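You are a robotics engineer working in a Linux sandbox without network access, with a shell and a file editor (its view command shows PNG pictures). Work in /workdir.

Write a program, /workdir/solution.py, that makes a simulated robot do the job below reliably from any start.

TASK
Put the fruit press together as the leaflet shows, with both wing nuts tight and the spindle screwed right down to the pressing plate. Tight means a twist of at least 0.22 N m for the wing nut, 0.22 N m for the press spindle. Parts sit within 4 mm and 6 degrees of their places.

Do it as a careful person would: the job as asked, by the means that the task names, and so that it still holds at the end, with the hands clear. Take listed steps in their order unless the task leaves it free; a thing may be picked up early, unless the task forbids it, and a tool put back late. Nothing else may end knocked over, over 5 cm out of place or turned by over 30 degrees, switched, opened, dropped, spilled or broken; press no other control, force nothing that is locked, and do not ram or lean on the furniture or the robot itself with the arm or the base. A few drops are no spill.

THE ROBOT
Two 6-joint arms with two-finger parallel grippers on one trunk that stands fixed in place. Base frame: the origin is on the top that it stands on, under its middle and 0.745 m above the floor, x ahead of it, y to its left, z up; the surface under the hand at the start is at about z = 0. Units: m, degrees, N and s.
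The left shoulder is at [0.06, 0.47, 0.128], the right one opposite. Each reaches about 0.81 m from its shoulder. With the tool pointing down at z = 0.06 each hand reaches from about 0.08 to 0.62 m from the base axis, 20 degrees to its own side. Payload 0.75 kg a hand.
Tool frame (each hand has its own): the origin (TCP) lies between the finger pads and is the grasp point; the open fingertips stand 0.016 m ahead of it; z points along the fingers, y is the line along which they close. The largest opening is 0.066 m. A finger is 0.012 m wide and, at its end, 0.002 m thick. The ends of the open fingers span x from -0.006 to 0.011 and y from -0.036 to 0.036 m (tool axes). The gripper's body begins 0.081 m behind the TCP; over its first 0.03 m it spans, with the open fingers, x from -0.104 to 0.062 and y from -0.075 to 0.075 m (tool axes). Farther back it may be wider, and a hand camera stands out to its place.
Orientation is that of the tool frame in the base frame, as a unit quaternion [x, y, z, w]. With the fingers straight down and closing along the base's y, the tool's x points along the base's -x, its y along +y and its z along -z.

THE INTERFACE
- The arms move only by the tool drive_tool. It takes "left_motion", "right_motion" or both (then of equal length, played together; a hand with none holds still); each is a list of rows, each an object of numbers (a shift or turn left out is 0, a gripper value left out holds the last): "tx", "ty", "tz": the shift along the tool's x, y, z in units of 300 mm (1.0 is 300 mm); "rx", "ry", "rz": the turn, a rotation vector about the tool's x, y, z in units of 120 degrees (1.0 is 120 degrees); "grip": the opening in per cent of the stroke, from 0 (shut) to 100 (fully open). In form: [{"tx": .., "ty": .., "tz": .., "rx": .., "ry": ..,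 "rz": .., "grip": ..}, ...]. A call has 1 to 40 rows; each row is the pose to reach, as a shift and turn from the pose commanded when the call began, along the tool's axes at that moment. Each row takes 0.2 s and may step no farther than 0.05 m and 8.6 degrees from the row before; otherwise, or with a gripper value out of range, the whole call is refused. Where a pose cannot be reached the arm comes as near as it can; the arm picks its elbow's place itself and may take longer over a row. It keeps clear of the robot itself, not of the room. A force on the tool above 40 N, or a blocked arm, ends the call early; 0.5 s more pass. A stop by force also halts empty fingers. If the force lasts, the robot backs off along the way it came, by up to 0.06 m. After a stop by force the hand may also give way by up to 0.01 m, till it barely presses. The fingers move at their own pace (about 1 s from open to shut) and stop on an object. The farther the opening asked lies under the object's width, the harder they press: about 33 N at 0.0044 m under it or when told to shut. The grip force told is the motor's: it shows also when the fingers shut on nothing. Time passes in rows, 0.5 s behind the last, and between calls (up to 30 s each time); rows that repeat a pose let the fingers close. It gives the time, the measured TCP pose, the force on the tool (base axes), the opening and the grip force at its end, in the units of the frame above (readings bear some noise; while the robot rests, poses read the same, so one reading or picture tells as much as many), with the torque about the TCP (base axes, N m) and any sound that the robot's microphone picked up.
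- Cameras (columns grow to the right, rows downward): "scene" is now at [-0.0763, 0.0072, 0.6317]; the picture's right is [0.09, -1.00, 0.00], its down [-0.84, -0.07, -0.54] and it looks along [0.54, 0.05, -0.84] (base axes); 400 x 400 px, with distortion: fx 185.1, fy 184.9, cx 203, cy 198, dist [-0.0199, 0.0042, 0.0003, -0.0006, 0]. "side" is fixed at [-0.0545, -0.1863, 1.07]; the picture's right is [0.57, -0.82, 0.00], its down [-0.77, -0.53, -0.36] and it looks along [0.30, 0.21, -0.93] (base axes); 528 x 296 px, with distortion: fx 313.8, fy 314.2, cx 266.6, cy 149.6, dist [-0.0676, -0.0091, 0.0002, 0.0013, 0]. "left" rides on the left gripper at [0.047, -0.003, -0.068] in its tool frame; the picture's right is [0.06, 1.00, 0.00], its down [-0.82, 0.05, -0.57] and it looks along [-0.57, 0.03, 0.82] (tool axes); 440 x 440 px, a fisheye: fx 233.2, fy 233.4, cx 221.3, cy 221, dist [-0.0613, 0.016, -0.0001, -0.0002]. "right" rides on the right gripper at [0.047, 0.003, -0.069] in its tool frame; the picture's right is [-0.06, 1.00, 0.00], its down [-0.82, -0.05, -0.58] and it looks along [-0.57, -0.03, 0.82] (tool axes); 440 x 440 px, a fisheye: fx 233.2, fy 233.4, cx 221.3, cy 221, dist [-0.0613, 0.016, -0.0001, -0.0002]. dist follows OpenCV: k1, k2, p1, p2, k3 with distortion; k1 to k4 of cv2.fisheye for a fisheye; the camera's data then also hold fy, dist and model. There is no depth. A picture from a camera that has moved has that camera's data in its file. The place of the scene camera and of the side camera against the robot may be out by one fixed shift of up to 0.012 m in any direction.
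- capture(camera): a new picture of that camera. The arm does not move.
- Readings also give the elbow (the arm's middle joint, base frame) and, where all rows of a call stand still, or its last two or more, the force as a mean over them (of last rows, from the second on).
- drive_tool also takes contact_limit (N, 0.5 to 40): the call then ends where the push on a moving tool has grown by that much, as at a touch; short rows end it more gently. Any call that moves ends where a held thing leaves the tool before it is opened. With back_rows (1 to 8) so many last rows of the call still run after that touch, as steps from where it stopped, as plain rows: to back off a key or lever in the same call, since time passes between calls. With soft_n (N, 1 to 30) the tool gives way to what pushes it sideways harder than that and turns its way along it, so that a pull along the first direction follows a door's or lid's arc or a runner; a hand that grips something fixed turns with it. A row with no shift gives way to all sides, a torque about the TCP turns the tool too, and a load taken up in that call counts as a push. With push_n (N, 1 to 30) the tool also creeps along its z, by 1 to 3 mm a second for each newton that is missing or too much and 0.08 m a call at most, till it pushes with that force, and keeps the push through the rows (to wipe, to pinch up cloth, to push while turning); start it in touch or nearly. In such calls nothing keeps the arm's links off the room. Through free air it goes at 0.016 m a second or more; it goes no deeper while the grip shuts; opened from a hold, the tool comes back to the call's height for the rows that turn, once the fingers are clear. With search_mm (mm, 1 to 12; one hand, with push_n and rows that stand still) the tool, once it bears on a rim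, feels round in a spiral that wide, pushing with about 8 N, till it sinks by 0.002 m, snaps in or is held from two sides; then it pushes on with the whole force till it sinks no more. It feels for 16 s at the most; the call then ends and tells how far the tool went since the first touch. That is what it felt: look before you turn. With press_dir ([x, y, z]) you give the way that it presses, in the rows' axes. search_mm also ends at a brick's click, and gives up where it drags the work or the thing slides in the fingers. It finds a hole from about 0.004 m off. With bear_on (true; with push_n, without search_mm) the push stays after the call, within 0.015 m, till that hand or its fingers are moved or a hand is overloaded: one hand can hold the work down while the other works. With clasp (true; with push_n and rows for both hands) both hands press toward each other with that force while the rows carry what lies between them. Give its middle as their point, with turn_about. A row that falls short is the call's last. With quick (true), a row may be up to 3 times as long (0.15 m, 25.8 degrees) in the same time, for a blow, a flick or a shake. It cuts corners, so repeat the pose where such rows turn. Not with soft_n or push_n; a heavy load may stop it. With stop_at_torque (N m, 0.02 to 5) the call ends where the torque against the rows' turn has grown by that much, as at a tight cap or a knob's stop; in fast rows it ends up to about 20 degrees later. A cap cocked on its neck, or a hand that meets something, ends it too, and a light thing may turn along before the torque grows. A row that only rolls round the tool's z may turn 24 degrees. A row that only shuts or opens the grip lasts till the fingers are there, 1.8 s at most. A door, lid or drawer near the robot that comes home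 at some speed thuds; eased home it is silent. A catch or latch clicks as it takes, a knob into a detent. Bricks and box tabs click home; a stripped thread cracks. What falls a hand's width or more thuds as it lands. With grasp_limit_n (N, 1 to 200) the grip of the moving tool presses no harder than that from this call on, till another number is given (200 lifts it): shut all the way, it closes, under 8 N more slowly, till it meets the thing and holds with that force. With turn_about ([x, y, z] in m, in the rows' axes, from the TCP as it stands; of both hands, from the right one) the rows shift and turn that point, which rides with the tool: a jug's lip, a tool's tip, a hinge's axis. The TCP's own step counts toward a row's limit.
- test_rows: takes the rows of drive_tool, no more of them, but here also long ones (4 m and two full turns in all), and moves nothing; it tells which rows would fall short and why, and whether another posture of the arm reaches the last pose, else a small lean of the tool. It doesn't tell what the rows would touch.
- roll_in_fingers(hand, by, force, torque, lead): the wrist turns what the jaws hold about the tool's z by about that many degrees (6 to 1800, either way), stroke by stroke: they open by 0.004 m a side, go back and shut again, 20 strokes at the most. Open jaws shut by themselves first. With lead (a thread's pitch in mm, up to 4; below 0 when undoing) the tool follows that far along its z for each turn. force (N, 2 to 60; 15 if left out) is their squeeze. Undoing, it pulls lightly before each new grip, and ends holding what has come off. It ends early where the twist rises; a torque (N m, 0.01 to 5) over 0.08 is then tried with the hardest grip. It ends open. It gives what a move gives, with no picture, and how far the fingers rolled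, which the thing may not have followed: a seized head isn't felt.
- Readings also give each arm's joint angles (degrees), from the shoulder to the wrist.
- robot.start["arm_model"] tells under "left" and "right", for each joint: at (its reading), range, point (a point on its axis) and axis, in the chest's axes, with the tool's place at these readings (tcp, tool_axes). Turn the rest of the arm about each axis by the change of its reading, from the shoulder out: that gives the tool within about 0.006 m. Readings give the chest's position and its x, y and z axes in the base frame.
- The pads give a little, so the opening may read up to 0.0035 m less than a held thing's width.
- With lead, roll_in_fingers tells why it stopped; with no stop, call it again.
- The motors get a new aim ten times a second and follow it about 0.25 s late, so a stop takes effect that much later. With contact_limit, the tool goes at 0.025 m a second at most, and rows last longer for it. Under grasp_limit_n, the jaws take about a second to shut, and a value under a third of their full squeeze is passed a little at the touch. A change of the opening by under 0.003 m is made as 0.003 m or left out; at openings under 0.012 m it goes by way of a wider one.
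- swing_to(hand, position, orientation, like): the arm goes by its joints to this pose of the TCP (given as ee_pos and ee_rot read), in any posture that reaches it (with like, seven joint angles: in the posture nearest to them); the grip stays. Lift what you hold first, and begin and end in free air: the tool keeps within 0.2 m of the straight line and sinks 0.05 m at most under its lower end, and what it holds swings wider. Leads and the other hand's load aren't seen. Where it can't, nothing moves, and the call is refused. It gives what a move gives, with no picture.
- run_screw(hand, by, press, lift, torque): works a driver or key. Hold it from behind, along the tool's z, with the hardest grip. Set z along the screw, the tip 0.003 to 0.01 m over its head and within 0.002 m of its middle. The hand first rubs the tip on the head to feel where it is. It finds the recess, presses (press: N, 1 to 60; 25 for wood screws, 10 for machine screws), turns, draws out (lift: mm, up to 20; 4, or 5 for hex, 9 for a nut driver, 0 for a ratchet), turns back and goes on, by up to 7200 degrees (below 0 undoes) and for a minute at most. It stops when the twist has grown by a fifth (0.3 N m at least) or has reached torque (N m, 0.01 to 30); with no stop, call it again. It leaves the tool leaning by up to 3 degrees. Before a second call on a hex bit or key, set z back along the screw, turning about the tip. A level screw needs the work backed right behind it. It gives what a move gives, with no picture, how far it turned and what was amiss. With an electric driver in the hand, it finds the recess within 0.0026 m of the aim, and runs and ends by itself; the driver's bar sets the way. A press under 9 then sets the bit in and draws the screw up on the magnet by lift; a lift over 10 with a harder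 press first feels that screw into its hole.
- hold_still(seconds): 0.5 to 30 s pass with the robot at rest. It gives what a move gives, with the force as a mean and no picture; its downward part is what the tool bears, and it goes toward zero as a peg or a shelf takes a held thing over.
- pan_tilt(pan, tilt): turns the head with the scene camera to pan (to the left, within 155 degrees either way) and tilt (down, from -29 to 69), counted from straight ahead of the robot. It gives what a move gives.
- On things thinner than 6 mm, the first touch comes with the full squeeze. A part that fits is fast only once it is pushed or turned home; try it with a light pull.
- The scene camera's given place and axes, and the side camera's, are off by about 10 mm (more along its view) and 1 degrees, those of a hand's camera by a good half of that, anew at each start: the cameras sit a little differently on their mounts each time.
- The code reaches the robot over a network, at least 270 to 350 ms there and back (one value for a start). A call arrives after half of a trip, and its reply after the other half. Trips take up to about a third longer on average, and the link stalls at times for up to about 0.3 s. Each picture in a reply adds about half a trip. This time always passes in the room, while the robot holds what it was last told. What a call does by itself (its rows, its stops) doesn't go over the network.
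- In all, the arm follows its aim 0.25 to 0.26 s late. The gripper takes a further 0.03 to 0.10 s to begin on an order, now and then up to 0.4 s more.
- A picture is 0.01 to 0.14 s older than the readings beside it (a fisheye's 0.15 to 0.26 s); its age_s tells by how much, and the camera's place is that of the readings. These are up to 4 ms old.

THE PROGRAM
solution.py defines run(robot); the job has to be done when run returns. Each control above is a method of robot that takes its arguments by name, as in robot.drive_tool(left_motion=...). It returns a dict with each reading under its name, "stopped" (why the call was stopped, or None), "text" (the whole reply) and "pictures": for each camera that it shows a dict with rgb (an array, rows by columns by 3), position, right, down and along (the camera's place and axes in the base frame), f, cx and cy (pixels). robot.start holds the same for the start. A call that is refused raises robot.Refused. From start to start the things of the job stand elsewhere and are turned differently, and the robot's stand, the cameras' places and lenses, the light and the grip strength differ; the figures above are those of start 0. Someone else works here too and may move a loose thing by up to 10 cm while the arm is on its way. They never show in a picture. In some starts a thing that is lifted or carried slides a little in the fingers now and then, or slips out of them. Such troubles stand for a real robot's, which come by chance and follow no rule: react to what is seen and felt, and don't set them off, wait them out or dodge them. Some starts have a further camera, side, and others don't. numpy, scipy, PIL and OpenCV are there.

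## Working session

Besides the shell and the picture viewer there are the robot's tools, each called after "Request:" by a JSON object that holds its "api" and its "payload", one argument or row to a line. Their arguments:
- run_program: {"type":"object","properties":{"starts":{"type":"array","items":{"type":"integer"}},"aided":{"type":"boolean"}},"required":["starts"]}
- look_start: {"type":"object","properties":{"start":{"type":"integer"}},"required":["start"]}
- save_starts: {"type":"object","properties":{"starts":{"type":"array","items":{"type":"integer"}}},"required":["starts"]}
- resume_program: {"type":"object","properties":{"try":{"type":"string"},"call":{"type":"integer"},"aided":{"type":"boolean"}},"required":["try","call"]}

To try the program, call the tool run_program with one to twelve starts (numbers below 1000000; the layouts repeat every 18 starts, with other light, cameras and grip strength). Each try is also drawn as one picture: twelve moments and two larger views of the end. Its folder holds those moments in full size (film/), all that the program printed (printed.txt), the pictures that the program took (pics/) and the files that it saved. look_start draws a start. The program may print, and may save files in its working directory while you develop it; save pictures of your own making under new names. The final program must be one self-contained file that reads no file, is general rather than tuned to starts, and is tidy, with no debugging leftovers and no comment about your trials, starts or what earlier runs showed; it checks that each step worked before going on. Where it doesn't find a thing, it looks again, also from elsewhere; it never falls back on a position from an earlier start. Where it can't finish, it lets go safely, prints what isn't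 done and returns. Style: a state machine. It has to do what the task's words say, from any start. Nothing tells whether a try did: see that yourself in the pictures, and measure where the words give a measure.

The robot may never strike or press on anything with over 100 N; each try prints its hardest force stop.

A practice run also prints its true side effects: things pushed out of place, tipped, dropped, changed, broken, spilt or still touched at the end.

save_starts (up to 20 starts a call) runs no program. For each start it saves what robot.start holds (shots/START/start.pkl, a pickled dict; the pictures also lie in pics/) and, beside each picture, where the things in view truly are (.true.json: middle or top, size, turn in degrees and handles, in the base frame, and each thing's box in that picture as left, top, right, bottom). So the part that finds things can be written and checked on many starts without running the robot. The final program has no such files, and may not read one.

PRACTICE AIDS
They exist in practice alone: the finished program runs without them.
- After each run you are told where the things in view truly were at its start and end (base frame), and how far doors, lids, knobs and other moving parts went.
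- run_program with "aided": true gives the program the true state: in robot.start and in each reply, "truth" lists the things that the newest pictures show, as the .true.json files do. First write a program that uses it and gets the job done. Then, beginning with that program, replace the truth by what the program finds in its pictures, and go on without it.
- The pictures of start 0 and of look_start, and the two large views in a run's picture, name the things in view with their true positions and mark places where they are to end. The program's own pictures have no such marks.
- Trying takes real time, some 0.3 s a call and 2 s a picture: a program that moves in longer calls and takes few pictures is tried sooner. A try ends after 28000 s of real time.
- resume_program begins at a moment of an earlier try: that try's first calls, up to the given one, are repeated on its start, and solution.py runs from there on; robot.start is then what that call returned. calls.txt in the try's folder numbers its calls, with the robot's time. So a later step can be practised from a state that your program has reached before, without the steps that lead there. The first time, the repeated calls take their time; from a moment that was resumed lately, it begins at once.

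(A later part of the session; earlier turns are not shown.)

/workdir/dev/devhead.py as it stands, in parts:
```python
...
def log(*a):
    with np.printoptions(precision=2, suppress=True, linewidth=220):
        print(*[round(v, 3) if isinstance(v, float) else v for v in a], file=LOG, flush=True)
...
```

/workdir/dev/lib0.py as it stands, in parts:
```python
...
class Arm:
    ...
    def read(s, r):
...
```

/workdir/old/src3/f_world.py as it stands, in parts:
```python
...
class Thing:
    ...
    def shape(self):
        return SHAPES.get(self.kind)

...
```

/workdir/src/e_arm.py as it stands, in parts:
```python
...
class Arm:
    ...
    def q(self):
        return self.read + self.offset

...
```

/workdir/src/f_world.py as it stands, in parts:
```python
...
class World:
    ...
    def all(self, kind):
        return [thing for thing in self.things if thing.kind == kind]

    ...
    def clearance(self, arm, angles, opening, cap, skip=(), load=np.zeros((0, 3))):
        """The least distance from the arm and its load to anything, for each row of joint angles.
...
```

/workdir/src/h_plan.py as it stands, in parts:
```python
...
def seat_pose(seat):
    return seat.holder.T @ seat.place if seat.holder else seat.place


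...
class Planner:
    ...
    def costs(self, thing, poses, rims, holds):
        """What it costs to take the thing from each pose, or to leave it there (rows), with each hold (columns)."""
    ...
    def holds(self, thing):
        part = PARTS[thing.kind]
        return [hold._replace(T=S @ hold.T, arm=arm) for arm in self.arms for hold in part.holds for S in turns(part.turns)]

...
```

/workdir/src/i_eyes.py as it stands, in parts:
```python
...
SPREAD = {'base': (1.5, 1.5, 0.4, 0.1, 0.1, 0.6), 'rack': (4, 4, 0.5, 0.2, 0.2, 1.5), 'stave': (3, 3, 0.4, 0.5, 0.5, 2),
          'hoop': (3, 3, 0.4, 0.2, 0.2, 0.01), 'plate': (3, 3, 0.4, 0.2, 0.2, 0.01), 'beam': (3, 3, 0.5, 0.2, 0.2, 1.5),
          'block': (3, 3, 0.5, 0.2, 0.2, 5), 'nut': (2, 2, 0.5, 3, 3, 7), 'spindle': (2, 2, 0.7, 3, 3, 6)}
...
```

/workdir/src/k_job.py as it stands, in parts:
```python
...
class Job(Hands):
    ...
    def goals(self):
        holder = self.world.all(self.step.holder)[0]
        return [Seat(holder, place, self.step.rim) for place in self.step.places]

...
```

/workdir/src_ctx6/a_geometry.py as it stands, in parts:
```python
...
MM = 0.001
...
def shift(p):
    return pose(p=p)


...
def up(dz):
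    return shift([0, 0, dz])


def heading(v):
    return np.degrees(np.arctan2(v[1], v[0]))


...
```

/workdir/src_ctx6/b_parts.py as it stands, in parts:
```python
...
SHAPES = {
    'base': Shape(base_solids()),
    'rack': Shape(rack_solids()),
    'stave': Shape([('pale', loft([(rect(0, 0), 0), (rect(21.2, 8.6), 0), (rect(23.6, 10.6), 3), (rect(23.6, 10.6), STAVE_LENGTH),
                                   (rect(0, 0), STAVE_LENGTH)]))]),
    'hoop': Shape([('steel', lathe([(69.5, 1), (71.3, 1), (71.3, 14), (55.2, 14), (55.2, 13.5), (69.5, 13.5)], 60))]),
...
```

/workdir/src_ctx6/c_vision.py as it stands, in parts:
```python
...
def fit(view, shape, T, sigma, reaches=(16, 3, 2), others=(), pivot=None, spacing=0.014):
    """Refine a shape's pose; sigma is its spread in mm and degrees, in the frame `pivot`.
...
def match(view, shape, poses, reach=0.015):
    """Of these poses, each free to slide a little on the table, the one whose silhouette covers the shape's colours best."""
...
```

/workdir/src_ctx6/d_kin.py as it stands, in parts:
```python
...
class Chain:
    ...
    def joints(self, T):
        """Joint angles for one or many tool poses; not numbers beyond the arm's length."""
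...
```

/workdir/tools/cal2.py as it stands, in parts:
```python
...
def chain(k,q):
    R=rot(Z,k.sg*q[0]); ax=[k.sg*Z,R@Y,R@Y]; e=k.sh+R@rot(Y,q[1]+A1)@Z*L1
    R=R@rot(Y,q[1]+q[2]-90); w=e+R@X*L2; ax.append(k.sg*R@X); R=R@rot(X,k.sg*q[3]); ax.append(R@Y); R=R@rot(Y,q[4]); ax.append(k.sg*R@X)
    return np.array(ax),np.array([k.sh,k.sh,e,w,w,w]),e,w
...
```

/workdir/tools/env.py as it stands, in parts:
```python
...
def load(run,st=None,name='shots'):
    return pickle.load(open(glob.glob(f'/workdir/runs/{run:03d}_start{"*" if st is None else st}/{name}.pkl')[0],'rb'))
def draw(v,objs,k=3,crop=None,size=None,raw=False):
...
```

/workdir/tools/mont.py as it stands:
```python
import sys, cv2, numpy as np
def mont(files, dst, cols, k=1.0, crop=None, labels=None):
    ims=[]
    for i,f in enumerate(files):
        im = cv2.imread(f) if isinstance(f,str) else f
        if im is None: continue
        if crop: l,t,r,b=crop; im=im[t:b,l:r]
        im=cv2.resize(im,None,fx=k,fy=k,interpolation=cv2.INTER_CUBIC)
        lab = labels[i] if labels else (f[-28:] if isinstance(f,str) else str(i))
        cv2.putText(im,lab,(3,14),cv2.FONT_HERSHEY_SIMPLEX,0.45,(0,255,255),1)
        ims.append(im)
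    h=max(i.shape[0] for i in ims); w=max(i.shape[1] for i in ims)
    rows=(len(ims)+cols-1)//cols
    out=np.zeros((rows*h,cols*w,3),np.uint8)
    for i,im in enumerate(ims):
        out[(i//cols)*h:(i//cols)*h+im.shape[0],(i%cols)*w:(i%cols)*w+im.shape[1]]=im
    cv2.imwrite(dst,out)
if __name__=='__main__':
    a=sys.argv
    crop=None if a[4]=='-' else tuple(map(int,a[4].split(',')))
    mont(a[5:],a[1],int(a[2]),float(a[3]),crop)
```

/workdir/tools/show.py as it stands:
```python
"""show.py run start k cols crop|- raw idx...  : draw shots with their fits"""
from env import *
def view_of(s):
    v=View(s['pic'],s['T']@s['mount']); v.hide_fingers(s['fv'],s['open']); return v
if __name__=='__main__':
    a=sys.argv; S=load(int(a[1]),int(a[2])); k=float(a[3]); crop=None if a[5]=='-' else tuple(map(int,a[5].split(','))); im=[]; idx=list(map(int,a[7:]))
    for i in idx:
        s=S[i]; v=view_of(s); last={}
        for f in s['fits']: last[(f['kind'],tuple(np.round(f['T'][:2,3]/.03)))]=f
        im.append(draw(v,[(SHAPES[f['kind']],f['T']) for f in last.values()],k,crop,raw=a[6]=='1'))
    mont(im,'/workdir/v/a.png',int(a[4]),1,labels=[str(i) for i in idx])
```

```bash
cd /workdir && awk '/CHECKPOINT second_wing_nut call/{f=1} /CHECKPOINT second_wing_nut_wind/{f=0} f' runs/016_start17/log.txt | grep -v -E "settle|way|search|match" | cut -c1-140 | head -24; echo; sed -n 76,97p runs/016_start33/log.txt | cut -c1-150
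```

```text
CHECKPOINT second_wing_nut call 412 clock 875.2
PICK nut [ 140.86 -145.56    7.53] cost 10.885 detours False right hold 3.6 lean 90 [ 77.58  11.92 117.74  -0.36  52.19 -38.38]
  fit 94 nut 0.56 n90 [-0.49 -0.89 -0.03] [-0.86  0.44 -0.06]
  gripped 7.3 33.1 [-0.08  0.7   0.62]
SETBACK second wing nut pick missed the nut
  fit 95 nut 0.58 n92 [1.   0.86 0.  ] [-0.23  0.46  4.05]
LOCATED nut [ 135.86 -160.55    9.  ] yaw -136 moved 14.9
PICK nut [ 135.86 -160.55    9.  ] cost 4.393 detours False right hold 3.1 lean 78 [ 83.82  12.63 117.49 -10.33  58.32 -44.21]
  fit 96 nut 0.54 n74 [ 0.1   0.35 -0.02] [-0.37  0.06  1.66]
  gripped 0.0 25.6 [ 0.4   0.99 -2.41]
SETBACK second wing nut pick missed the nut
  fit 97 nut 0.65 n84 [-0.73  0.72 -0.05] [-1.13 -0.72  1.94]
LOCATED nut [ 138.14 -171.61    8.95] yaw -98 moved 11.6
PICK nut [ 138.14 -171.61    8.95] cost 6.601 detours False right hold 3.6 lean 90 [ 78.39   5.56 126.61  -1.27  48.78 -92.71]
  fit 98 nut 0.56 n87 [ 0.45  1.45 -0.01] [-0.89  1.3  -7.11]
  gripped 0.0 25.5 [-0.89  0.39  1.17]
SETBACK second wing nut pick missed the nut
  fit 99 nut 0.68 n89 [-0.26 -0.32 -0.  ] [ 0.78 -0.2  -1.67]
LOCATED nut [ 156.13 -184.09    9.  ] yaw -52 moved 22.4
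PICK nut [ 156.13 -184.09    9.  ] cost 6.267 detours False right hold 3.6 lean -90 [ 71.91   3.02 130.04   0.06  46.13  33.54]
  fit 100 nut 0.53 n91 [-0.03  1.08 -0.11] [ 0.42  1.98 -1.72]
  gripped 0.0 24.7 [ 0.36 -0.28  1.47]
SETBACK second wing nut pick missed the nut
  fit 101 nut 0.49 n87 [-0.05  0.24 -0.02] [-1.42 -0.02  0.61]

   settle [ 0.13 -1.49 -0.4 ]
   settle [-0.52  0.34 -0.49]
  lower aim -3.0 0 [-0.47 -1.71  0.67] [-0.2, -1.3, 2.3]
  fit 24 plate 0.70 n189 [-0.15  0.04  0.21] [-0.08  0.53 -0.  ]
  fit 24 plate 0.70 n190 [-0.19  0.07  0.27] [-0.05  0.57  0.01]
  lowered [-0.3  -0.96  0.53] tilt 0.1
  fit 25 plate 0.72 n172 [-0.39 -1.03 -0.39] [ 0.25 -0.15 -0.  ]
PLACED pressing plate [-0.24 -0.78 -0.39] tilt 0.3 clock 160.1
CHECKPOINT beam call 80 clock 160.1
PICK beam [ 327.63 -312.6     5.99] cost 9.615 detours False right hold 0.0 lean 30 [ 43.78  18.   113.95 -22.07  71.44 146.  ]
  fit 26 beam 0.02 n39 [-0.25  0.04  0.01] [-0.   -0.   -0.05]
   settle [-0.58  0.46  0.24]
  gripped 0.0 26.1 [-0.45  0.29  1.68]
SETBACK beam pick missed the beam
  search 27 beam 1.0 [ 378.63 -363.6 ]
  fit 27 beam 0.59 n72 [5.31 4.45 0.  ] [-0.    0.    1.05]
  search 28 beam 0.938 [ 377.94 -362.15]
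  fit 28 beam 0.58 n69 [ 6.42  3.43 -0.07] [ 0.02 -0.    0.78]
LOCATED beam [ 384.36 -358.72    5.93] yaw 91 moved 73.1
PICK beam [ 384.36 -358.72    5.93] cost inf detours True left hold 3.8 lean 0 [68.54   nan   nan   nan   nan   nan]
SETBACK beam pick no way to take the beam
PICK beam [ 384.36 -358.72    5.93] cost inf detours True left hold 3.8 lean 0 [68.54   nan   nan   nan   nan   nan]
```

```bash
cd /workdir && python tools/show.py 16 17 1.3 3 - 0 94 96 98 100 && cp v/a.png v/b.png && python tools/show.py 16 33 1.3 3 - 0 26 27 28 && python - <<'E'
import cv2,numpy as np
a=cv2.imread('/workdir/v/b.png'); b=cv2.imread('/workdir/v/a.png')
h=b.shape[0]; a[h:2*h,572:]=b[:a.shape[0]-h,:a.shape[1]-572]; cv2.imwrite('/workdir/v/a.png',a)
E
```

```text
(no output)
```

View /workdir/v/a.png

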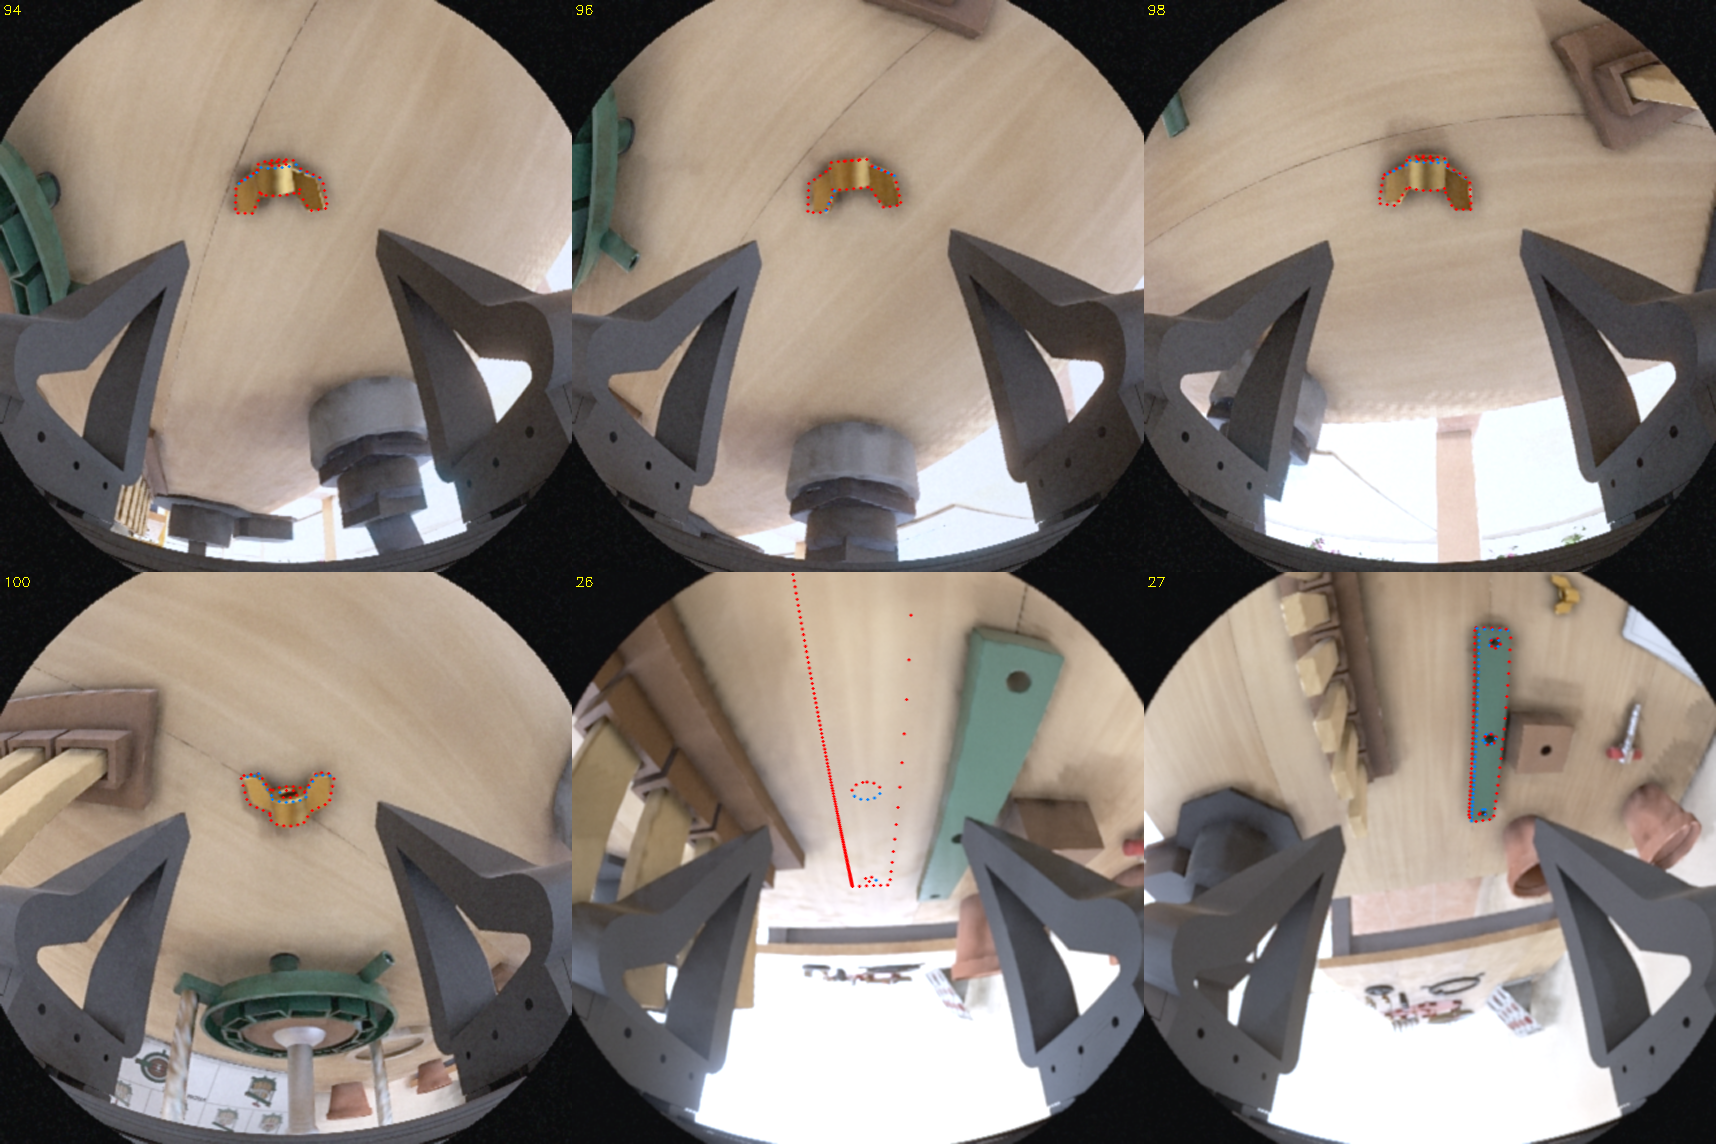

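```bash
cd /workdir && cat > tools/sl1.py <<'E'
import re,glob
for f in sorted(glob.glob('runs/01[456]_start*/log.txt')):
    L=open(f).read().splitlines(); out=[]; held=None; n=0
    for i,l in enumerate(L):
        if l.startswith('PICK'): held=l.split()[1]; n+=1; g=False
        if 'gripped' in l: g=True
        if l.startswith('PLACED'): g=False
        m=re.match(r'  fit (\d+) (\w+) ([\d.]+) n\d+ \[(.*?)\] \[(.*?)\]',l)
        if m and held and g and m[2]==held and i and re.match(r'  fit %s %s '%(m[1],held),L[i-1]):
            t=[float(x) for x in m[4].split()]; r=[float(x) for x in m[5].split()]
            prev=[x for x in L[max(i-4,0):i-1] if 'lower aim' in x]
            if (abs(t[2])>2.5 or abs(r[1])>3.5) and float(m[3])>.4 and not prev: out.append('%d:%s(x%.0f z%.0f r%.0f)'%(n,held[:3],t[0],t[2],r[1]))
    print(f[5:-8],n,' '.join(out))
E
python tools/sl1.py; echo; for f in runs/01[56]_start*/log.txt; do awk -v f=$f '/^PICK nut/{p=$0; sub(/.*detours /,"",p); sub(/\[.*/,"",p); x=$0; sub(/PICK nut /,"",x); sub(/\].*/,"]",x); on=1} on&&/gripped/{print substr(f,6,11), x, p, $2, $4,$5,$6,$7; on=0}' $f; done
```

```text
014_start0 9 3:sta(x3 z-3 r-2) 5:sta(x3 z-6 r-3) 6:sta(x-2 z3 r1) 7:sta(x5 z3 r-1) 9:sta(x7 z8 r1)
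014_start15 4 1:sta(x2 z-2 r5) 3:sta(x-2 z4 r1)
014_start3 18 5:sta(x-2 z3 r1) 7:sta(x-2 z3 r4) 9:sta(x-3 z3 r1) 10:sta(x-4 z4 r-1) 13:sta(x-1 z0 r4) 14:sta(x-4 z3 r4) 14:sta(x-4 z4 r3)
014_start4 21 4:sta(x-5 z3 r-1) 5:sta(x-1 z3 r0) 6:sta(x0 z4 r1) 7:sta(x1 z5 r3) 8:sta(x-2 z2 r5) 9:sta(x1 z-1 r4) 12:sta(x-3 z2 r5) 13:sta(x-1 z4 r3)
014_start5 0 
014_start9 9 1:sta(x-1 z-5 r-1) 6:sta(x-2 z2 r10) 9:sta(x-6 z5 r7)
015_start4 10 5:nut(x1 z-2 r-4) 7:spi(x-4 z5 r-6) 7:spi(x5 z-3 r-1) 7:spi(x-0 z-2 r4) 7:spi(x6 z-6 r-1) 7:spi(x5 z-6 r2)
016_start10 27 13:hoo(x-5 z3 r3)
016_start11 25 24:nut(x1 z-3 r-3)
016_start12 19 1:sta(x0 z3 r-2) 15:pla(x-1 z3 r1)
016_start13 25 22:nut(x-0 z-1 r6)
016_start14 23 5:sta(x0 z5 r0) 6:sta(x-1 z-3 r1) 8:sta(x-4 z-7 r4) 22:hoo(x0 z4 r1)
016_start16 24 6:sta(x-1 z3 r1) 7:sta(x-3 z-5 r2)
016_start17 14 4:nut(x-1 z0 r6) 13:nut(x-0 z-1 r4)
016_start19 18 7:sta(x-4 z-6 r4) 16:nut(x1 z-2 r4) 17:nut(x1 z0 r4)
016_start20 18 1:sta(x-2 z-5 r2)
016_start21 18 16:nut(x-1 z0 r4)
016_start33 9 
016_start7 17 1:sta(x1 z-3 r-0) 13:hoo(x-0 z7 r-0)

015_start4/ [ 463.3  -164.31    8.95] False right hold 3.1 lean 78  40.6 [-0.37 -1.4 -3.75] 
015_start4/ [ 470.3  -255.22    8.98] False right hold 3.6 lean 90  40.6 [ 0.83 0.87 -0.16]
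016_start10 [ 427.76 -272.29    8.96] False right hold 3.1 lean 78  40.6 [ 0.72 -0.21 -0.23]
016_start10 [ 514.32 -205.19    8.94] False right hold 3.6 lean 90  40.6 [-0.1 0.41 -1.03] 
016_start11 [ 525.14 -208.37    8.98] False right hold 3.1 lean 78  40.6 [-0.04 0.39 0.58] 
016_start11 [ 458.37 -221.59    8.93] False right hold 3.6 lean 90  40.6 [-0.47 -0.64 0.51] 
016_start12 [ 488.03 -214.64    8.97] False right hold 3.1 lean 78  40.3 [ 1.14 -0.27 -0.89]
016_start12 [ 417.28 -262.32    8.96] False right hold 3.0 lean -75  40.3 [ 0.82 -0.96 0.89]
016_start13 [ 503.37 -160.06    8.98] False right hold 3.1 lean 78  40.5 [ 1.41 0.11 -0.92]
016_start13 [ 378.05 -160.69    8.96] False right hold 3.6 lean -90  40.5 [-0.44 0.14 -0.11] 
016_start16 [ 312.44 -140.43    8.97] False right hold 2.6 lean 66  40.5 [-0.2 0.19 0.5 ]
016_start16 [ 242.33 -127.03    8.96] False right hold 3.6 lean -90  40.5 [-0.74 0.32 1.98] 
016_start17 [ 477.35 -222.9     8.96] False right hold 3.1 lean 78  40.6 [0.13 0.8 0. ]
016_start17 [ 539.72 -174.96    9.  ] False right hold 3.1 lean 78  40.6 [ 0.97 -0.77 -0.55]
016_start17 [ 140.86 -145.56    7.53] False right hold 3.6 lean 90  7.3 [-0.08 0.7 0.62] 
016_start17 [ 135.86 -160.55    9.  ] False right hold 3.1 lean 78  0.0 [ 0.4 0.99 -2.41]
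016_start17 [ 138.14 -171.61    8.95] False right hold 3.6 lean 90  0.0 [-0.89 0.39 1.17] 
016_start17 [ 156.13 -184.09    9.  ] False right hold 3.6 lean -90  0.0 [ 0.36 -0.28 1.47]
016_start17 [ 163.83 -162.6     8.98] False right hold 3.6 lean 90  0.0 [-0.01 -0.48 0.74] 
016_start17 [ 183.99 -167.89    9.  ] False right hold 3.6 lean -90  2.8 [ 0.42 -0.5 0.57]
016_start17 [ 225.47 -165.24    9.03] False right hold 3.6 lean -90  2.2 [-0.85 -0.41 1.23] 
016_start17 [ 206.68 -161.28   11.49] False right hold 0.8 lean -20  40.6 [ 0.24 -1.18 0.32]
016_start19 [ 480.01 -146.56    8.99] False right hold 2.6 lean 66  40.5 [ 1.7 0.6 -0.25]
016_start19 [ 411.9  -151.18    8.96] False right hold 3.1 lean 78  40.3 [ 0.41 -3.95 2.05]
016_start20 [ 434.03 -221.39    8.96] False right hold 3.1 lean 78  40.5 [0.23 0.07 0.57] 
016_start20 [ 463.7  -327.72    8.96] False right hold 3.6 lean -90  40.5 [ 0.54 -0.4 0.57]
016_start21 [ 425.28 -196.63    8.95] False right hold 3.1 lean 78  40.5 [ 0.28 -0.2 -0.09]
016_start21 [546.44  42.07   8.96] True left hold 5.0 lean 124  40.5 [ 0.7 -0.98 0.04]
```

```bash
cd /workdir && cat > tools/nz.py <<'E'
from show import *
import re
for st in (10,11,12,13,16,17,19,20,21):
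    S=load(16,st); L=open(f'/workdir/runs/016_start{st}/log.txt').read().splitlines()
    for i,l in enumerate(L):
        if re.match('PICK (nut|spindle|hoop|beam|plate)',l) and L[i+1].startswith('  fit') and st in (11,13,16,17):
            k=int(L[i+1].split()[1]); s=S[k]; f=s['fits'][0]; v=view_of(s); sg=np.array(SPREAD[f['kind']],float); sg[2]=5
            T,sc,n=fit(v,SHAPES[f['kind']],f['T'],sg,(5,3,2),pivot=f['pivot'],spacing=f['spacing'])
            g=[x.split()[1] for x in L[i+1:i+6] if 'gripped' in x]
            print(st,k,f['kind'],s['hand'],f['T'][:3,3]/MM,'%.2f -> %.2f'%(f['score'],sc),(T[:3,3]-f['T'][:3,3])/MM,g)
E
python tools/nz.py
```

```text
11 134 hoop left [434.24 205.38  -0.09] 0.65 -> 0.66 [ 0.01 -0.    0.06] ['14.9']
11 139 hoop left [320.25 209.57  -0.12] 0.66 -> 0.66 [0. 0. 0.] ['14.9']
11 144 hoop left [322.18 208.48  -0.14] 0.66 -> 0.66 [0. 0. 0.] ['14.5']
11 149 hoop left [321.22 210.6   -0.2 ] 0.65 -> 0.65 [0.   0.01 0.01] ['14.9']
11 154 hoop left [320.96 209.07  -0.23] 0.66 -> 0.66 [ 0.    0.   -0.01] ['14.9']
11 159 hoop left [320.25 209.51  -0.1 ] 0.66 -> 0.66 [-0.   -0.01 -0.02] ['15.2']
11 165 hoop left [322.5  208.73  -0.06] 0.67 -> 0.67 [-0.02  0.02 -0.05] ['15.5']
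11 170 hoop left [320.1  209.44  -0.3 ] 0.68 -> 0.68 [ 0.01 -0.   -0.02] ['15.5']
11 175 plate left [482.58 374.22   0.1 ] 0.57 -> 0.57 [-0.06  0.14  0.12] ['25.1']
11 180 beam right [ 360.64 -320.54   -0.04] 0.66 -> 0.67 [-0.01 -0.11  0.14] ['29.7']
11 185 nut right [ 535.58 -209.24    9.09] 0.60 -> 0.60 [-0.04 -0.07  0.03] ['40.6']
11 206 nut right [ 468.93 -223.12    8.95] 0.61 -> 0.62 [-0.22 -0.02 -1.33] ['40.6']
11 228 spindle right [ 602.06 -299.38    4.54] 0.62 -> 0.65 [-0.19  0.3   2.82] ['15.2']
13 113 hoop left [402.78 269.64  -0.08] 0.64 -> 0.64 [ 0.01  0.01 -0.01] ['14.6']
13 120 hoop left [407.14 271.47   0.09] 0.08 -> 0.09 [-0.23  0.66  0.26] []
13 123 hoop left [356.96 310.75  -0.08] 0.67 -> 0.68 [-0.   -0.   -0.01] ['14.8']
13 128 hoop left [410.49 269.06   0.21] 0.68 -> 0.68 [0.01 0.02 0.08] ['14.6']
13 135 hoop left [411.13 269.34  -0.06] 0.68 -> 0.68 [-0.   -0.    0.01] ['14.6']
13 142 hoop left [410.06 270.2   -0.04] 0.69 -> 0.69 [ 0.01 -0.    0.02] ['14.9']
13 148 hoop left [410.33 269.02  -0.25] 0.61 -> 0.61 [ 0.01  0.   -0.09] ['15.1']
13 153 plate left [429.73 448.8    0.31] 0.55 -> 0.55 [0.02 0.21 0.23] ['25.2']
13 158 beam right [517.69   8.73   0.  ] 0.63 -> 0.66 [-0.09 -1.05  0.92] ['29.9']
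13 163 nut right [ 495.29 -151.72    8.22] 0.59 -> 0.59 [ 0.02 -0.01 -0.4 ] ['40.5']
13 184 nut right [ 380.84 -172.67    9.18] 0.59 -> 0.60 [-0.11  0.03  0.36] ['40.5']
13 205 spindle right [ 564.99 -386.03    5.96] 0.63 -> 0.68 [ 0.   -0.15  2.04] ['16.6']
13 207 spindle right [ 566.02 -385.28    6.15] 0.63 -> 0.66 [-0.1  -0.23  1.89] ['10.6']
16 91 hoop left [369.96 288.21   0.71] 0.69 -> 0.69 [0.03 0.03 0.19] ['14.5']
16 96 hoop left [380.82 270.41   0.88] 0.70 -> 0.70 [0.   0.   0.01] ['14.5']
16 101 hoop left [381.68 270.31   0.6 ] 0.71 -> 0.71 [-0.   -0.   -0.01] ['14.7']
16 106 hoop left [381.07 268.1    1.16] 0.69 -> 0.69 [0.03 0.   0.12] ['15.2']
16 111 plate left [ 31.6  115.01  -0.12] 0.63 -> 0.64 [ 0.14 -0.09 -0.49] ['24.8']
16 116 beam left [429.83  41.32   0.29] 0.63 -> 0.66 [0.11 1.13 1.06] ['29.7']
16 121 nut right [ 324.85 -135.16    9.07] 0.64 -> 0.65 [ 0.36 -0.05 -1.49] ['40.5']
16 142 nut right [ 248.38 -136.55    8.9 ] 0.64 -> 0.65 [ 0.42 -0.28 -0.83] ['40.5']
16 163 spindle right [ 622.65 -265.36    5.81] 0.61 -> 0.63 [ 0.05 -0.05  1.  ] ['14.0']
16 165 spindle right [ 622.78 -266.56    6.13] 0.63 -> 0.64 [0.04 0.07 1.06] ['16.3']
16 167 spindle right [ 623.49 -266.32    6.  ] 0.63 -> 0.65 [0.04 0.15 1.05] ['15.0']
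16 169 spindle right [ 623.7  -266.54    6.12] 0.62 -> 0.64 [0.02 0.01 0.77] ['10.6']
17 34 plate left [346.89 356.36   0.15] 0.65 -> 0.65 [-0.13  0.07  0.13] ['24.9']
17 39 beam right [ 362.15 -378.39    0.51] 0.65 -> 0.68 [-0.26 -1.54  1.26] ['29.7']
17 44 beam right [ 360.09 -379.7     0.57] 0.64 -> 0.69 [-0.35 -1.58  1.34] ['29.7']
17 49 nut right [ 471.75 -232.91    8.66] 0.65 -> 0.64 [ 0.16  0.04 -2.11] ['40.6']
17 64 nut right [ 538.16 -163.49    8.89] 0.64 -> 0.66 [-0.15 -0.13 -2.31] ['40.6']
17 94 nut right [ 145.44 -156.77    7.94] 0.56 -> 0.56 [ 0.15  0.2  -0.6 ] ['7.3']
17 96 nut right [ 144.19 -168.23    9.  ] 0.54 -> 0.53 [-0.49  0.07 -3.49] ['0.0']
17 98 nut right [ 149.69 -173.17    8.9 ] 0.56 -> 0.59 [-0.51 -0.3  -2.24] ['0.0']
17 100 nut right [ 165.33 -176.16    8.76] 0.53 -> 0.58 [ 0.57  1.08 -2.61] ['0.0']
17 102 nut right [ 175.99 -159.35    8.91] 0.51 -> 0.55 [-0.49 -1.79 -2.12] ['0.0']
17 104 nut right [ 192.18 -159.7     8.75] 0.54 -> 0.58 [ 0.35  0.36 -1.6 ] ['2.8']
17 107 nut right [ 215.01 -163.45    8.86] 0.63 -> 0.64 [-0.1   0.19 -0.39] ['2.2']
17 109 nut right [ 207.09 -161.49   -0.02] 0.69 -> 0.70 [ 0.08  0.05 -0.38] ['40.6']
17 130 spindle right [ 492.13 -367.74    5.9 ] 0.65 -> 0.64 [0.07 0.24 0.38] ['14.8']
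```

```bash
cd /workdir && cat > tools/dr1.py <<'E'
from show import *
im=[];lab=[]
for st in (7,14,17,19,20,21):
    S=load(16,st)
    for k,sc in enumerate(load(16,st,'scenes')):
        if (sc['kind']=='stave')==(sys.argv[1]=='s') and sc['shots']:
            v=view_of(S[sc['shots'][0]]); im.append(draw(v,[],.8,(0,0,440,300),raw=True)); lab.append('%d.%d %s z%.0f'%(st,k,sc['kind'],sc['at'][2]*1e3))
mont(im,'/workdir/v/a.png',5,1,labels=lab)
E
python tools/dr1.py o
```

```text
(no output)
```

View /workdir/v/a.png

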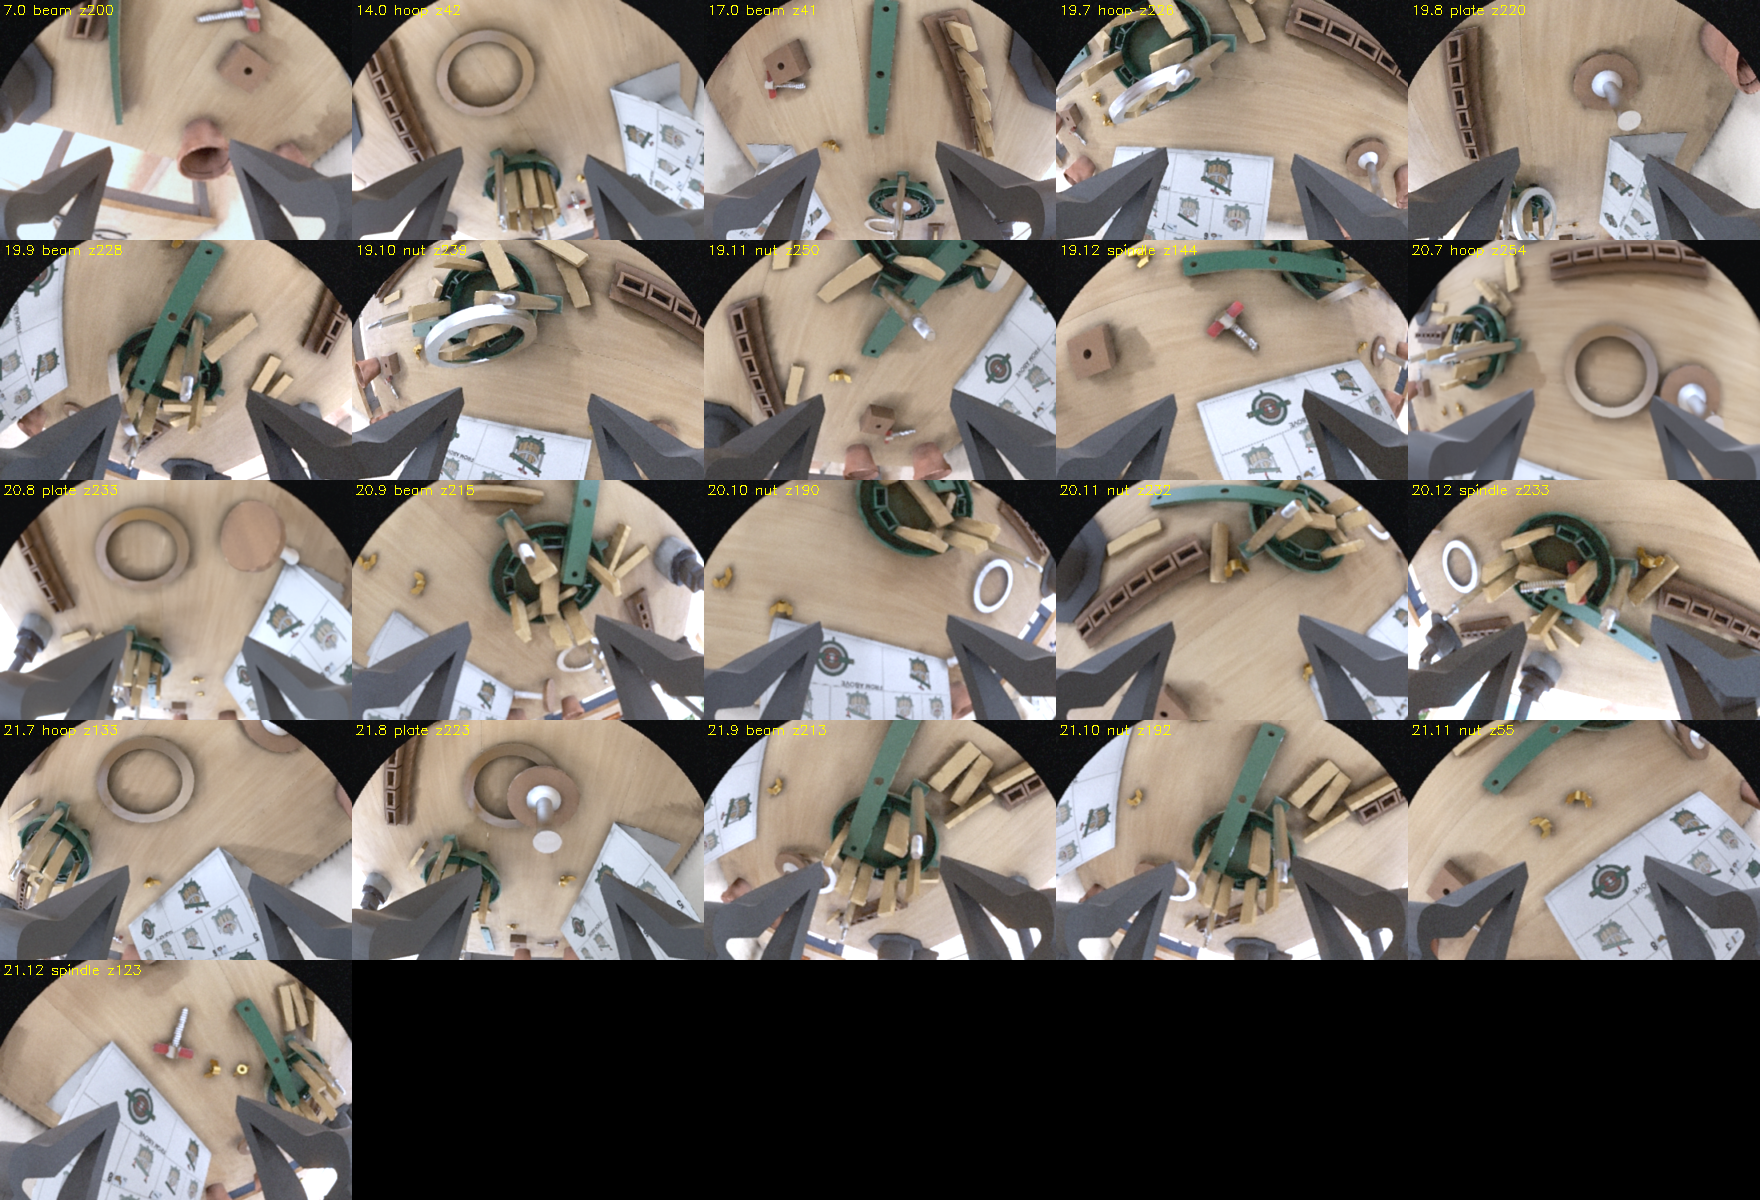

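```bash
cd /workdir && sed -n 800,850p runs/016_start10/log.txt | cut -c1-130 | grep -v settle; cat tools/mc.py | head -50
```

```text
  turned 180.0 twist 0.07 dz -1.9 open 39.7 [6.0, -10.0, 3.0]
  fit 245 nut 0.62 n131 [ 0.13 -0.19 -0.02] [0.02 0.03 0.03]
STROKE nut left 0.5 sweep 180 cost 0.0 [58.68 25.95 61.52  0.04 92.92 15.29]
STOP stopped in row 6 (left hand): the torque grew by the amount asked; the commanded pose is now the measured one [311.59  56.32 
  anchored [311.59  56.39 185.45] -0.01 None
  turned 20.5 twist -0.01 dz -0.1 open 39.4 [3.7, -5.5, 5.6]
  fit 246 nut 0.55 n124 [-0.46  0.1   0.36] [0.07 0.04 0.22]
STROKE nut left 0.8 sweep 75 cost 0.0 [58.32 26.4  60.72  0.01 93.17 56.81]
  tighten 3.0 twist 0.03 load -0.01 turned 3.0 open 26.1 [4.7, -7.7, 1.5]
  tighten 6.0 twist 0.06 load 0.01 turned 6.0 open 26.1 [-3.9, 6.5, -2.7]
  tighten 9.0 twist 0.04 load 0.00 turned 9.0 open 26.1 [4.3, -6.6, 1.6]
  tighten 12.0 twist 0.06 load 0.02 turned 12.0 open 26.1 [0.0, -1.1, 2.0]
  tighten 15.0 twist 0.08 load 0.04 turned 14.7 open 26.1 [-4.1, 6.2, -1.5]
  tighten 17.8 twist 0.06 load 0.02 turned 17.5 open 26.1 [-2.7, 4.3, -1.8]
  tighten 20.8 twist 0.04 load 0.00 turned 20.6 open 26.1 [-2.1, 4.1, -1.1]
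  tighten 23.8 twist 0.05 load 0.01 turned 23.7 open 26.1 [3.6, -6.4, 2.8]
  tighten 26.8 twist 0.2 load 0.16 turned 26.3 open 26.4 [2.4, -5.9, -1.2]
  tighten 28.7 twist 0.29 load 0.25 turned 28.3 open 26.4 [-5.6, 4.9, -0.6]
TEXT 853 stopped in row 1 (left hand): the held thing left the tool; the commanded pose is now the measured one
STOP stopped in row 1 (left hand): the held thing left the tool; the commanded pose is now the measured one [313.82  55.78 186.89]
  anchored [314.22  55.2  186.95] -0.02 None
SETBACK first wing nut wind the left arm was stopped
  fit 247 nut 0.61 n81 [ 0.37  0.17 -0.16] [ 0.04  0.01 -9.96]
  fit 248 nut 0.63 n133 [-0.17  0.01 -0.11] [-0.02 -0.04 -0.11]
STROKE nut left 0.5 sweep 180 cost 0.0 [ 58.69  25.89  61.36   0.05  92.73 165.31]
STOP stopped in row 2 (left hand): the torque grew by the amount asked; the commanded pose is now the measured one [311.61  55.98 
  anchored [311.59  55.9  185.55] -0.02 None
  turned 1.3 twist -0.02 dz -0.7 open 39.4 [2.3, -2.0, 1.5]
  fit 249 nut 0.61 n119 [-0.05 -0.1  -0.06] [0.09 0.05 0.96]
STROKE nut left 0.4 sweep 75 cost 0.0 [58.43 26.23 61.01  0.01 92.98 46.7 ]
  tighten 3.0 twist 0.05 load 0.00 turned 2.7 open 26.1 [-3.6, 6.5, -1.8]
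  tighten 6.0 twist 0.08 load 0.01 turned 6.2 open 26.1 [-1.8, 1.1, -0.6]
  tighten 9.0 twist 0.06 load 0.00 turned 8.9 open 26.1 [-4.2, 6.1, -2.0]
  tighten 12.0 twist 0.04 load -0.02 turned 11.8 open 26.1 [-4.5, 5.8, -2.3]
  tighten 15.0 twist 0.09 load 0.03 turned 15.0 open 26.1 [2.8, -3.7, 0.1]
  tighten 17.9 twist 0.11 load 0.05 turned 18.0 open 26.1 [0.3, -0.6, -2.3]
  tighten 20.7 twist 0.07 load 0.01 turned 20.6 open 26.1 [-1.2, 0.6, -2.4]
  tighten 23.7 twist 0.12 load 0.06 turned 23.5 open 26.4 [-3.8, 6.6, -0.2]
  tighten 26.3 twist 0.41 load 0.35 turned 25.9 open 26.7 [-4.2, 4.9, 0.8]
  tighten 27.1 twist 0.39 load 0.33 turned 26.4 open 26.7 [-5.2, 6.4, 1.0]
  tighten 27.9 twist 0.48 load 0.42 turned 26.9 open 26.7 [1.5, -6.1, 6.4]
  turned 8.9 twist 0.48 dz 2.1 open 26.7 [1.5, -6.1, 6.4]
  fit 250 nut 0.62 n128 [-0.08 -0.01  0.3 ] [0.09 0.01 7.07]
TIGHT first wing nut [311.37  56.6  162.68]
CHECKPOINT second_wing_nut call 884 clock 1615.9
import sys; starts=sys.argv[1:]; sys.argv=sys.argv[:1]
exec(open('/workdir/tools/dry.py').read())
class Stop(Exception): pass
def checkpoint(job,step):
    if step.kind=='nut': G['job']=job; raise Stop
for st in starts:
    rng=np.random.default_rng(int(st)); LOG=open('/dev/null','w')
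    try: run(Fake(int(st)))
    except Stop: pass
    job=G['job']; W=job.world; nut=W.all('nut')[0]; W.things.remove(W.all('nut')[1]); sp=W.all('spindle')[0]; keep=sp.T
    for thing,steps in((nut,job.steps[15:17]),(sp,job.steps[17:])):
        out=[]; t=time.time()
        for n in range(14):
            job.step=steps[n%len(steps)]; thing.put=0; job.detect(None,thing,0,0); LOG=io.StringIO()
            try: job.planner.pick([thing],job.goals(),0)
            except Setback: print('   FAIL',thing.kind,thing.middle/MM,heading(thing.T[:3,2]))
            out.append(float(LOG.getvalue().split('cost')[1].split()[0]))
        print(st,thing.kind,np.sort(np.round(out)),'%.0fs'%(time.time()-t),flush=True)
        thing.T=placed(2,2)
```

```bash
cd /workdir && python - <<'E'
import re,glob
for st in (10,11,12,13,16,17):
    L=open(f'runs/016_start{st}/log.txt').read().splitlines(); cur=[]; kind=''
    for l in L:
        if l.startswith('STROKE'): kind=l.split()[1]
        m=re.match(r'  tighten ([\d.]+) twist ([-\d.]+)',l)
        if m: cur.append('%d:%d'%(float(m[1]),round(100*float(m[2]))))
        elif cur and not l.startswith('  tighten'): print(st,kind[:3],' '.join(cur)); cur=[]
E
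```

```text
10 nut 3:3 6:6 9:4 12:6 15:8 17:6 20:4 23:5 26:20 28:29
10 nut 3:5 6:8 9:6 12:4 15:9 17:11 20:7 23:12 26:41 27:39 27:48
10 nut 3:8 6:7 9:6 12:8 15:6 18:7 21:10 23:8 26:25 28:33 29:5 32:11 35:19 37:52
11 nut 3:5 6:3 9:5 12:5 15:0 18:3 21:5 24:10 26:21 28:25 30:32 31:31 32:34 32:32 33:36 34:35 35:43
11 nut 3:8 6:6 9:5 12:6 15:5 18:5 21:3 24:13 26:11 29:24 31:33 31:31 33:35 33:35 34:38 35:38 36:43 37:47
11 spi 3:8 6:2 9:5 12:5 15:6 18:8 20:4 23:5 26:13 29:5 32:6 35:36 36:7 39:8 42:29 43:46
12 nut 3:6 6:5 9:7 12:5 15:8 18:4 21:6 24:9 26:8 29:9 32:6 35:12 38:6 41:9 44:9 47:10 50:9 53:11 55:10 58:8 61:9 64:7 67:10 70:10 73:8 76:10
12 nut 3:7 6:2 9:2 12:8 14:6 17:7 20:4 23:5 26:26 28:29 29:28 30:34 31:31 32:37 32:45
12 nut 3:7 6:4 9:6 12:5 15:7 18:8 21:6 24:19 26:23 27:29 29:30 30:35 31:38 31:34 32:36 33:43 34:42 35:48
12 spi 3:4 6:6 9:5 12:4 15:4 18:2 21:2 24:2 27:14 29:30 30:28 31:33 32:32 33:36 34:36 35:37 35:39 36:40 37:40 38:43
13 nut 3:5 6:1 9:6 12:4 15:5 18:4 21:9 23:11 26:26 27:28 29:34 30:33 30:36 31:36 32:40 33:45
13 nut 3:6 6:8 9:6 12:2 15:6 18:7 21:6 24:6 27:22 28:6 31:6 34:5 37:34 38:7 41:9 44:31 45:49
16 nut 3:5 6:6 9:5 12:4 15:5 18:4 21:4 24:6 27:8 29:28 31:34 32:36 32:39 33:37 34:39 35:43
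16 nut 3:8 6:6 9:9 12:5 15:7 18:5 21:8 24:9 27:6 30:5 33:10 36:46
16 spi 3:4 6:6 9:3 12:9 14:5 17:3 20:7 23:10 26:12 28:8 31:21 33:31 34:31 35:36 36:34 36:34 37:34 38:40 39:38 40:40 40:38
17 nut 3:5 6:11 8:7 11:7 14:8 17:4 20:11 23:8 26:40 27:41 28:34 29:40 30:41 30:47
17 nut 3:4 6:12 8:9 11:3 14:4 17:10 20:7 23:8 26:25 28:5 31:7 34:22 36:55
17 spi 3:7 6:7 9:7 12:9 15:5 18:7 21:10 23:11 26:15 29:-1 32:26 33:36 34:38 35:37 36:41 37:40 37:44 38:8 41:5 44:10 47:41 48:106
```

```bash
cd /workdir
cat >> tools/env.py <<'E'
def cp(run,st,name):
    import types; m=types.ModuleType('solution'); m.__dict__.update(globals())
    class U(pickle.Unpickler):
        def find_class(s,mod,n): return globals()[n] if n in globals() and mod.split('.')[0] not in ('numpy','builtins','collections') else super().find_class(mod,n)
    return U(open(f'/workdir/runs/{run:03d}_start{st}/cp_{name}.pkl','rb')).load()
E
cat > tools/t7.py <<'E'
from show import *
job=cp(16,10,'spindle'); sp=job.world.all('spindle')[0]; sp.T=shift([.0066,.001,.0006])@sp.T
for t in job.world.things:
    if t.kind in('pot','block','leaflet','spindle'): print(t.kind,t.middle/MM, heading(t.T[:3,2]))
P=job.planner; H=[h for h in P.holds(sp) if h.arm.hand=='right']
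for h in H:
    T=sp.T@h.T; q=h.arm.chain.joints(np.array([T,up(.03)@T,T@up(-.045)]))
    if np.isfinite(q).all(): print('%.1f'%h.cost,T[:3,2],q[0],q[1:,2],job.world.clearance(h.arm,q,h.width+.01,.012,[sp])/MM,P.costs(sp,[seat_pose(g) for g in job.goals()],[.0127]*24,[h]).min())
E
python tools/t7.py; python tools/show.py 16 10 1.3 3 - 0 272
```

```text
Traceback (most recent call last):
  File "/workdir/tools/t7.py", line 2, in <module>
    job=cp(16,10,'spindle'); sp=job.world.all('spindle')[0]; sp.T=shift([.0066,.001,.0006])@sp.T
  File "/workdir/tools/env.py", line 29, in cp
    return U(open(f'/workdir/runs/{run:03d}_start{st}/cp_{name}.pkl','rb')).load()
           ~~~~~~~~~~~~~~~~~~~~~~~~~~~~~~~~~~~~~~~~~~~~~~~~~~~~~~~~~~~~~~~~~~~~~^^
  File "/workdir/tools/env.py", line 28, in find_class
    def find_class(s,mod,n): return globals()[n] if n in globals() and mod.split('.')[0] not in ('numpy','builtins','collections') else super().find_class(mod,n)
                                                                                                                                        ~~~~~~~~~~~~~~~~~~^^^^^^^
ModuleNotFoundError: No module named '<run_path>'
```

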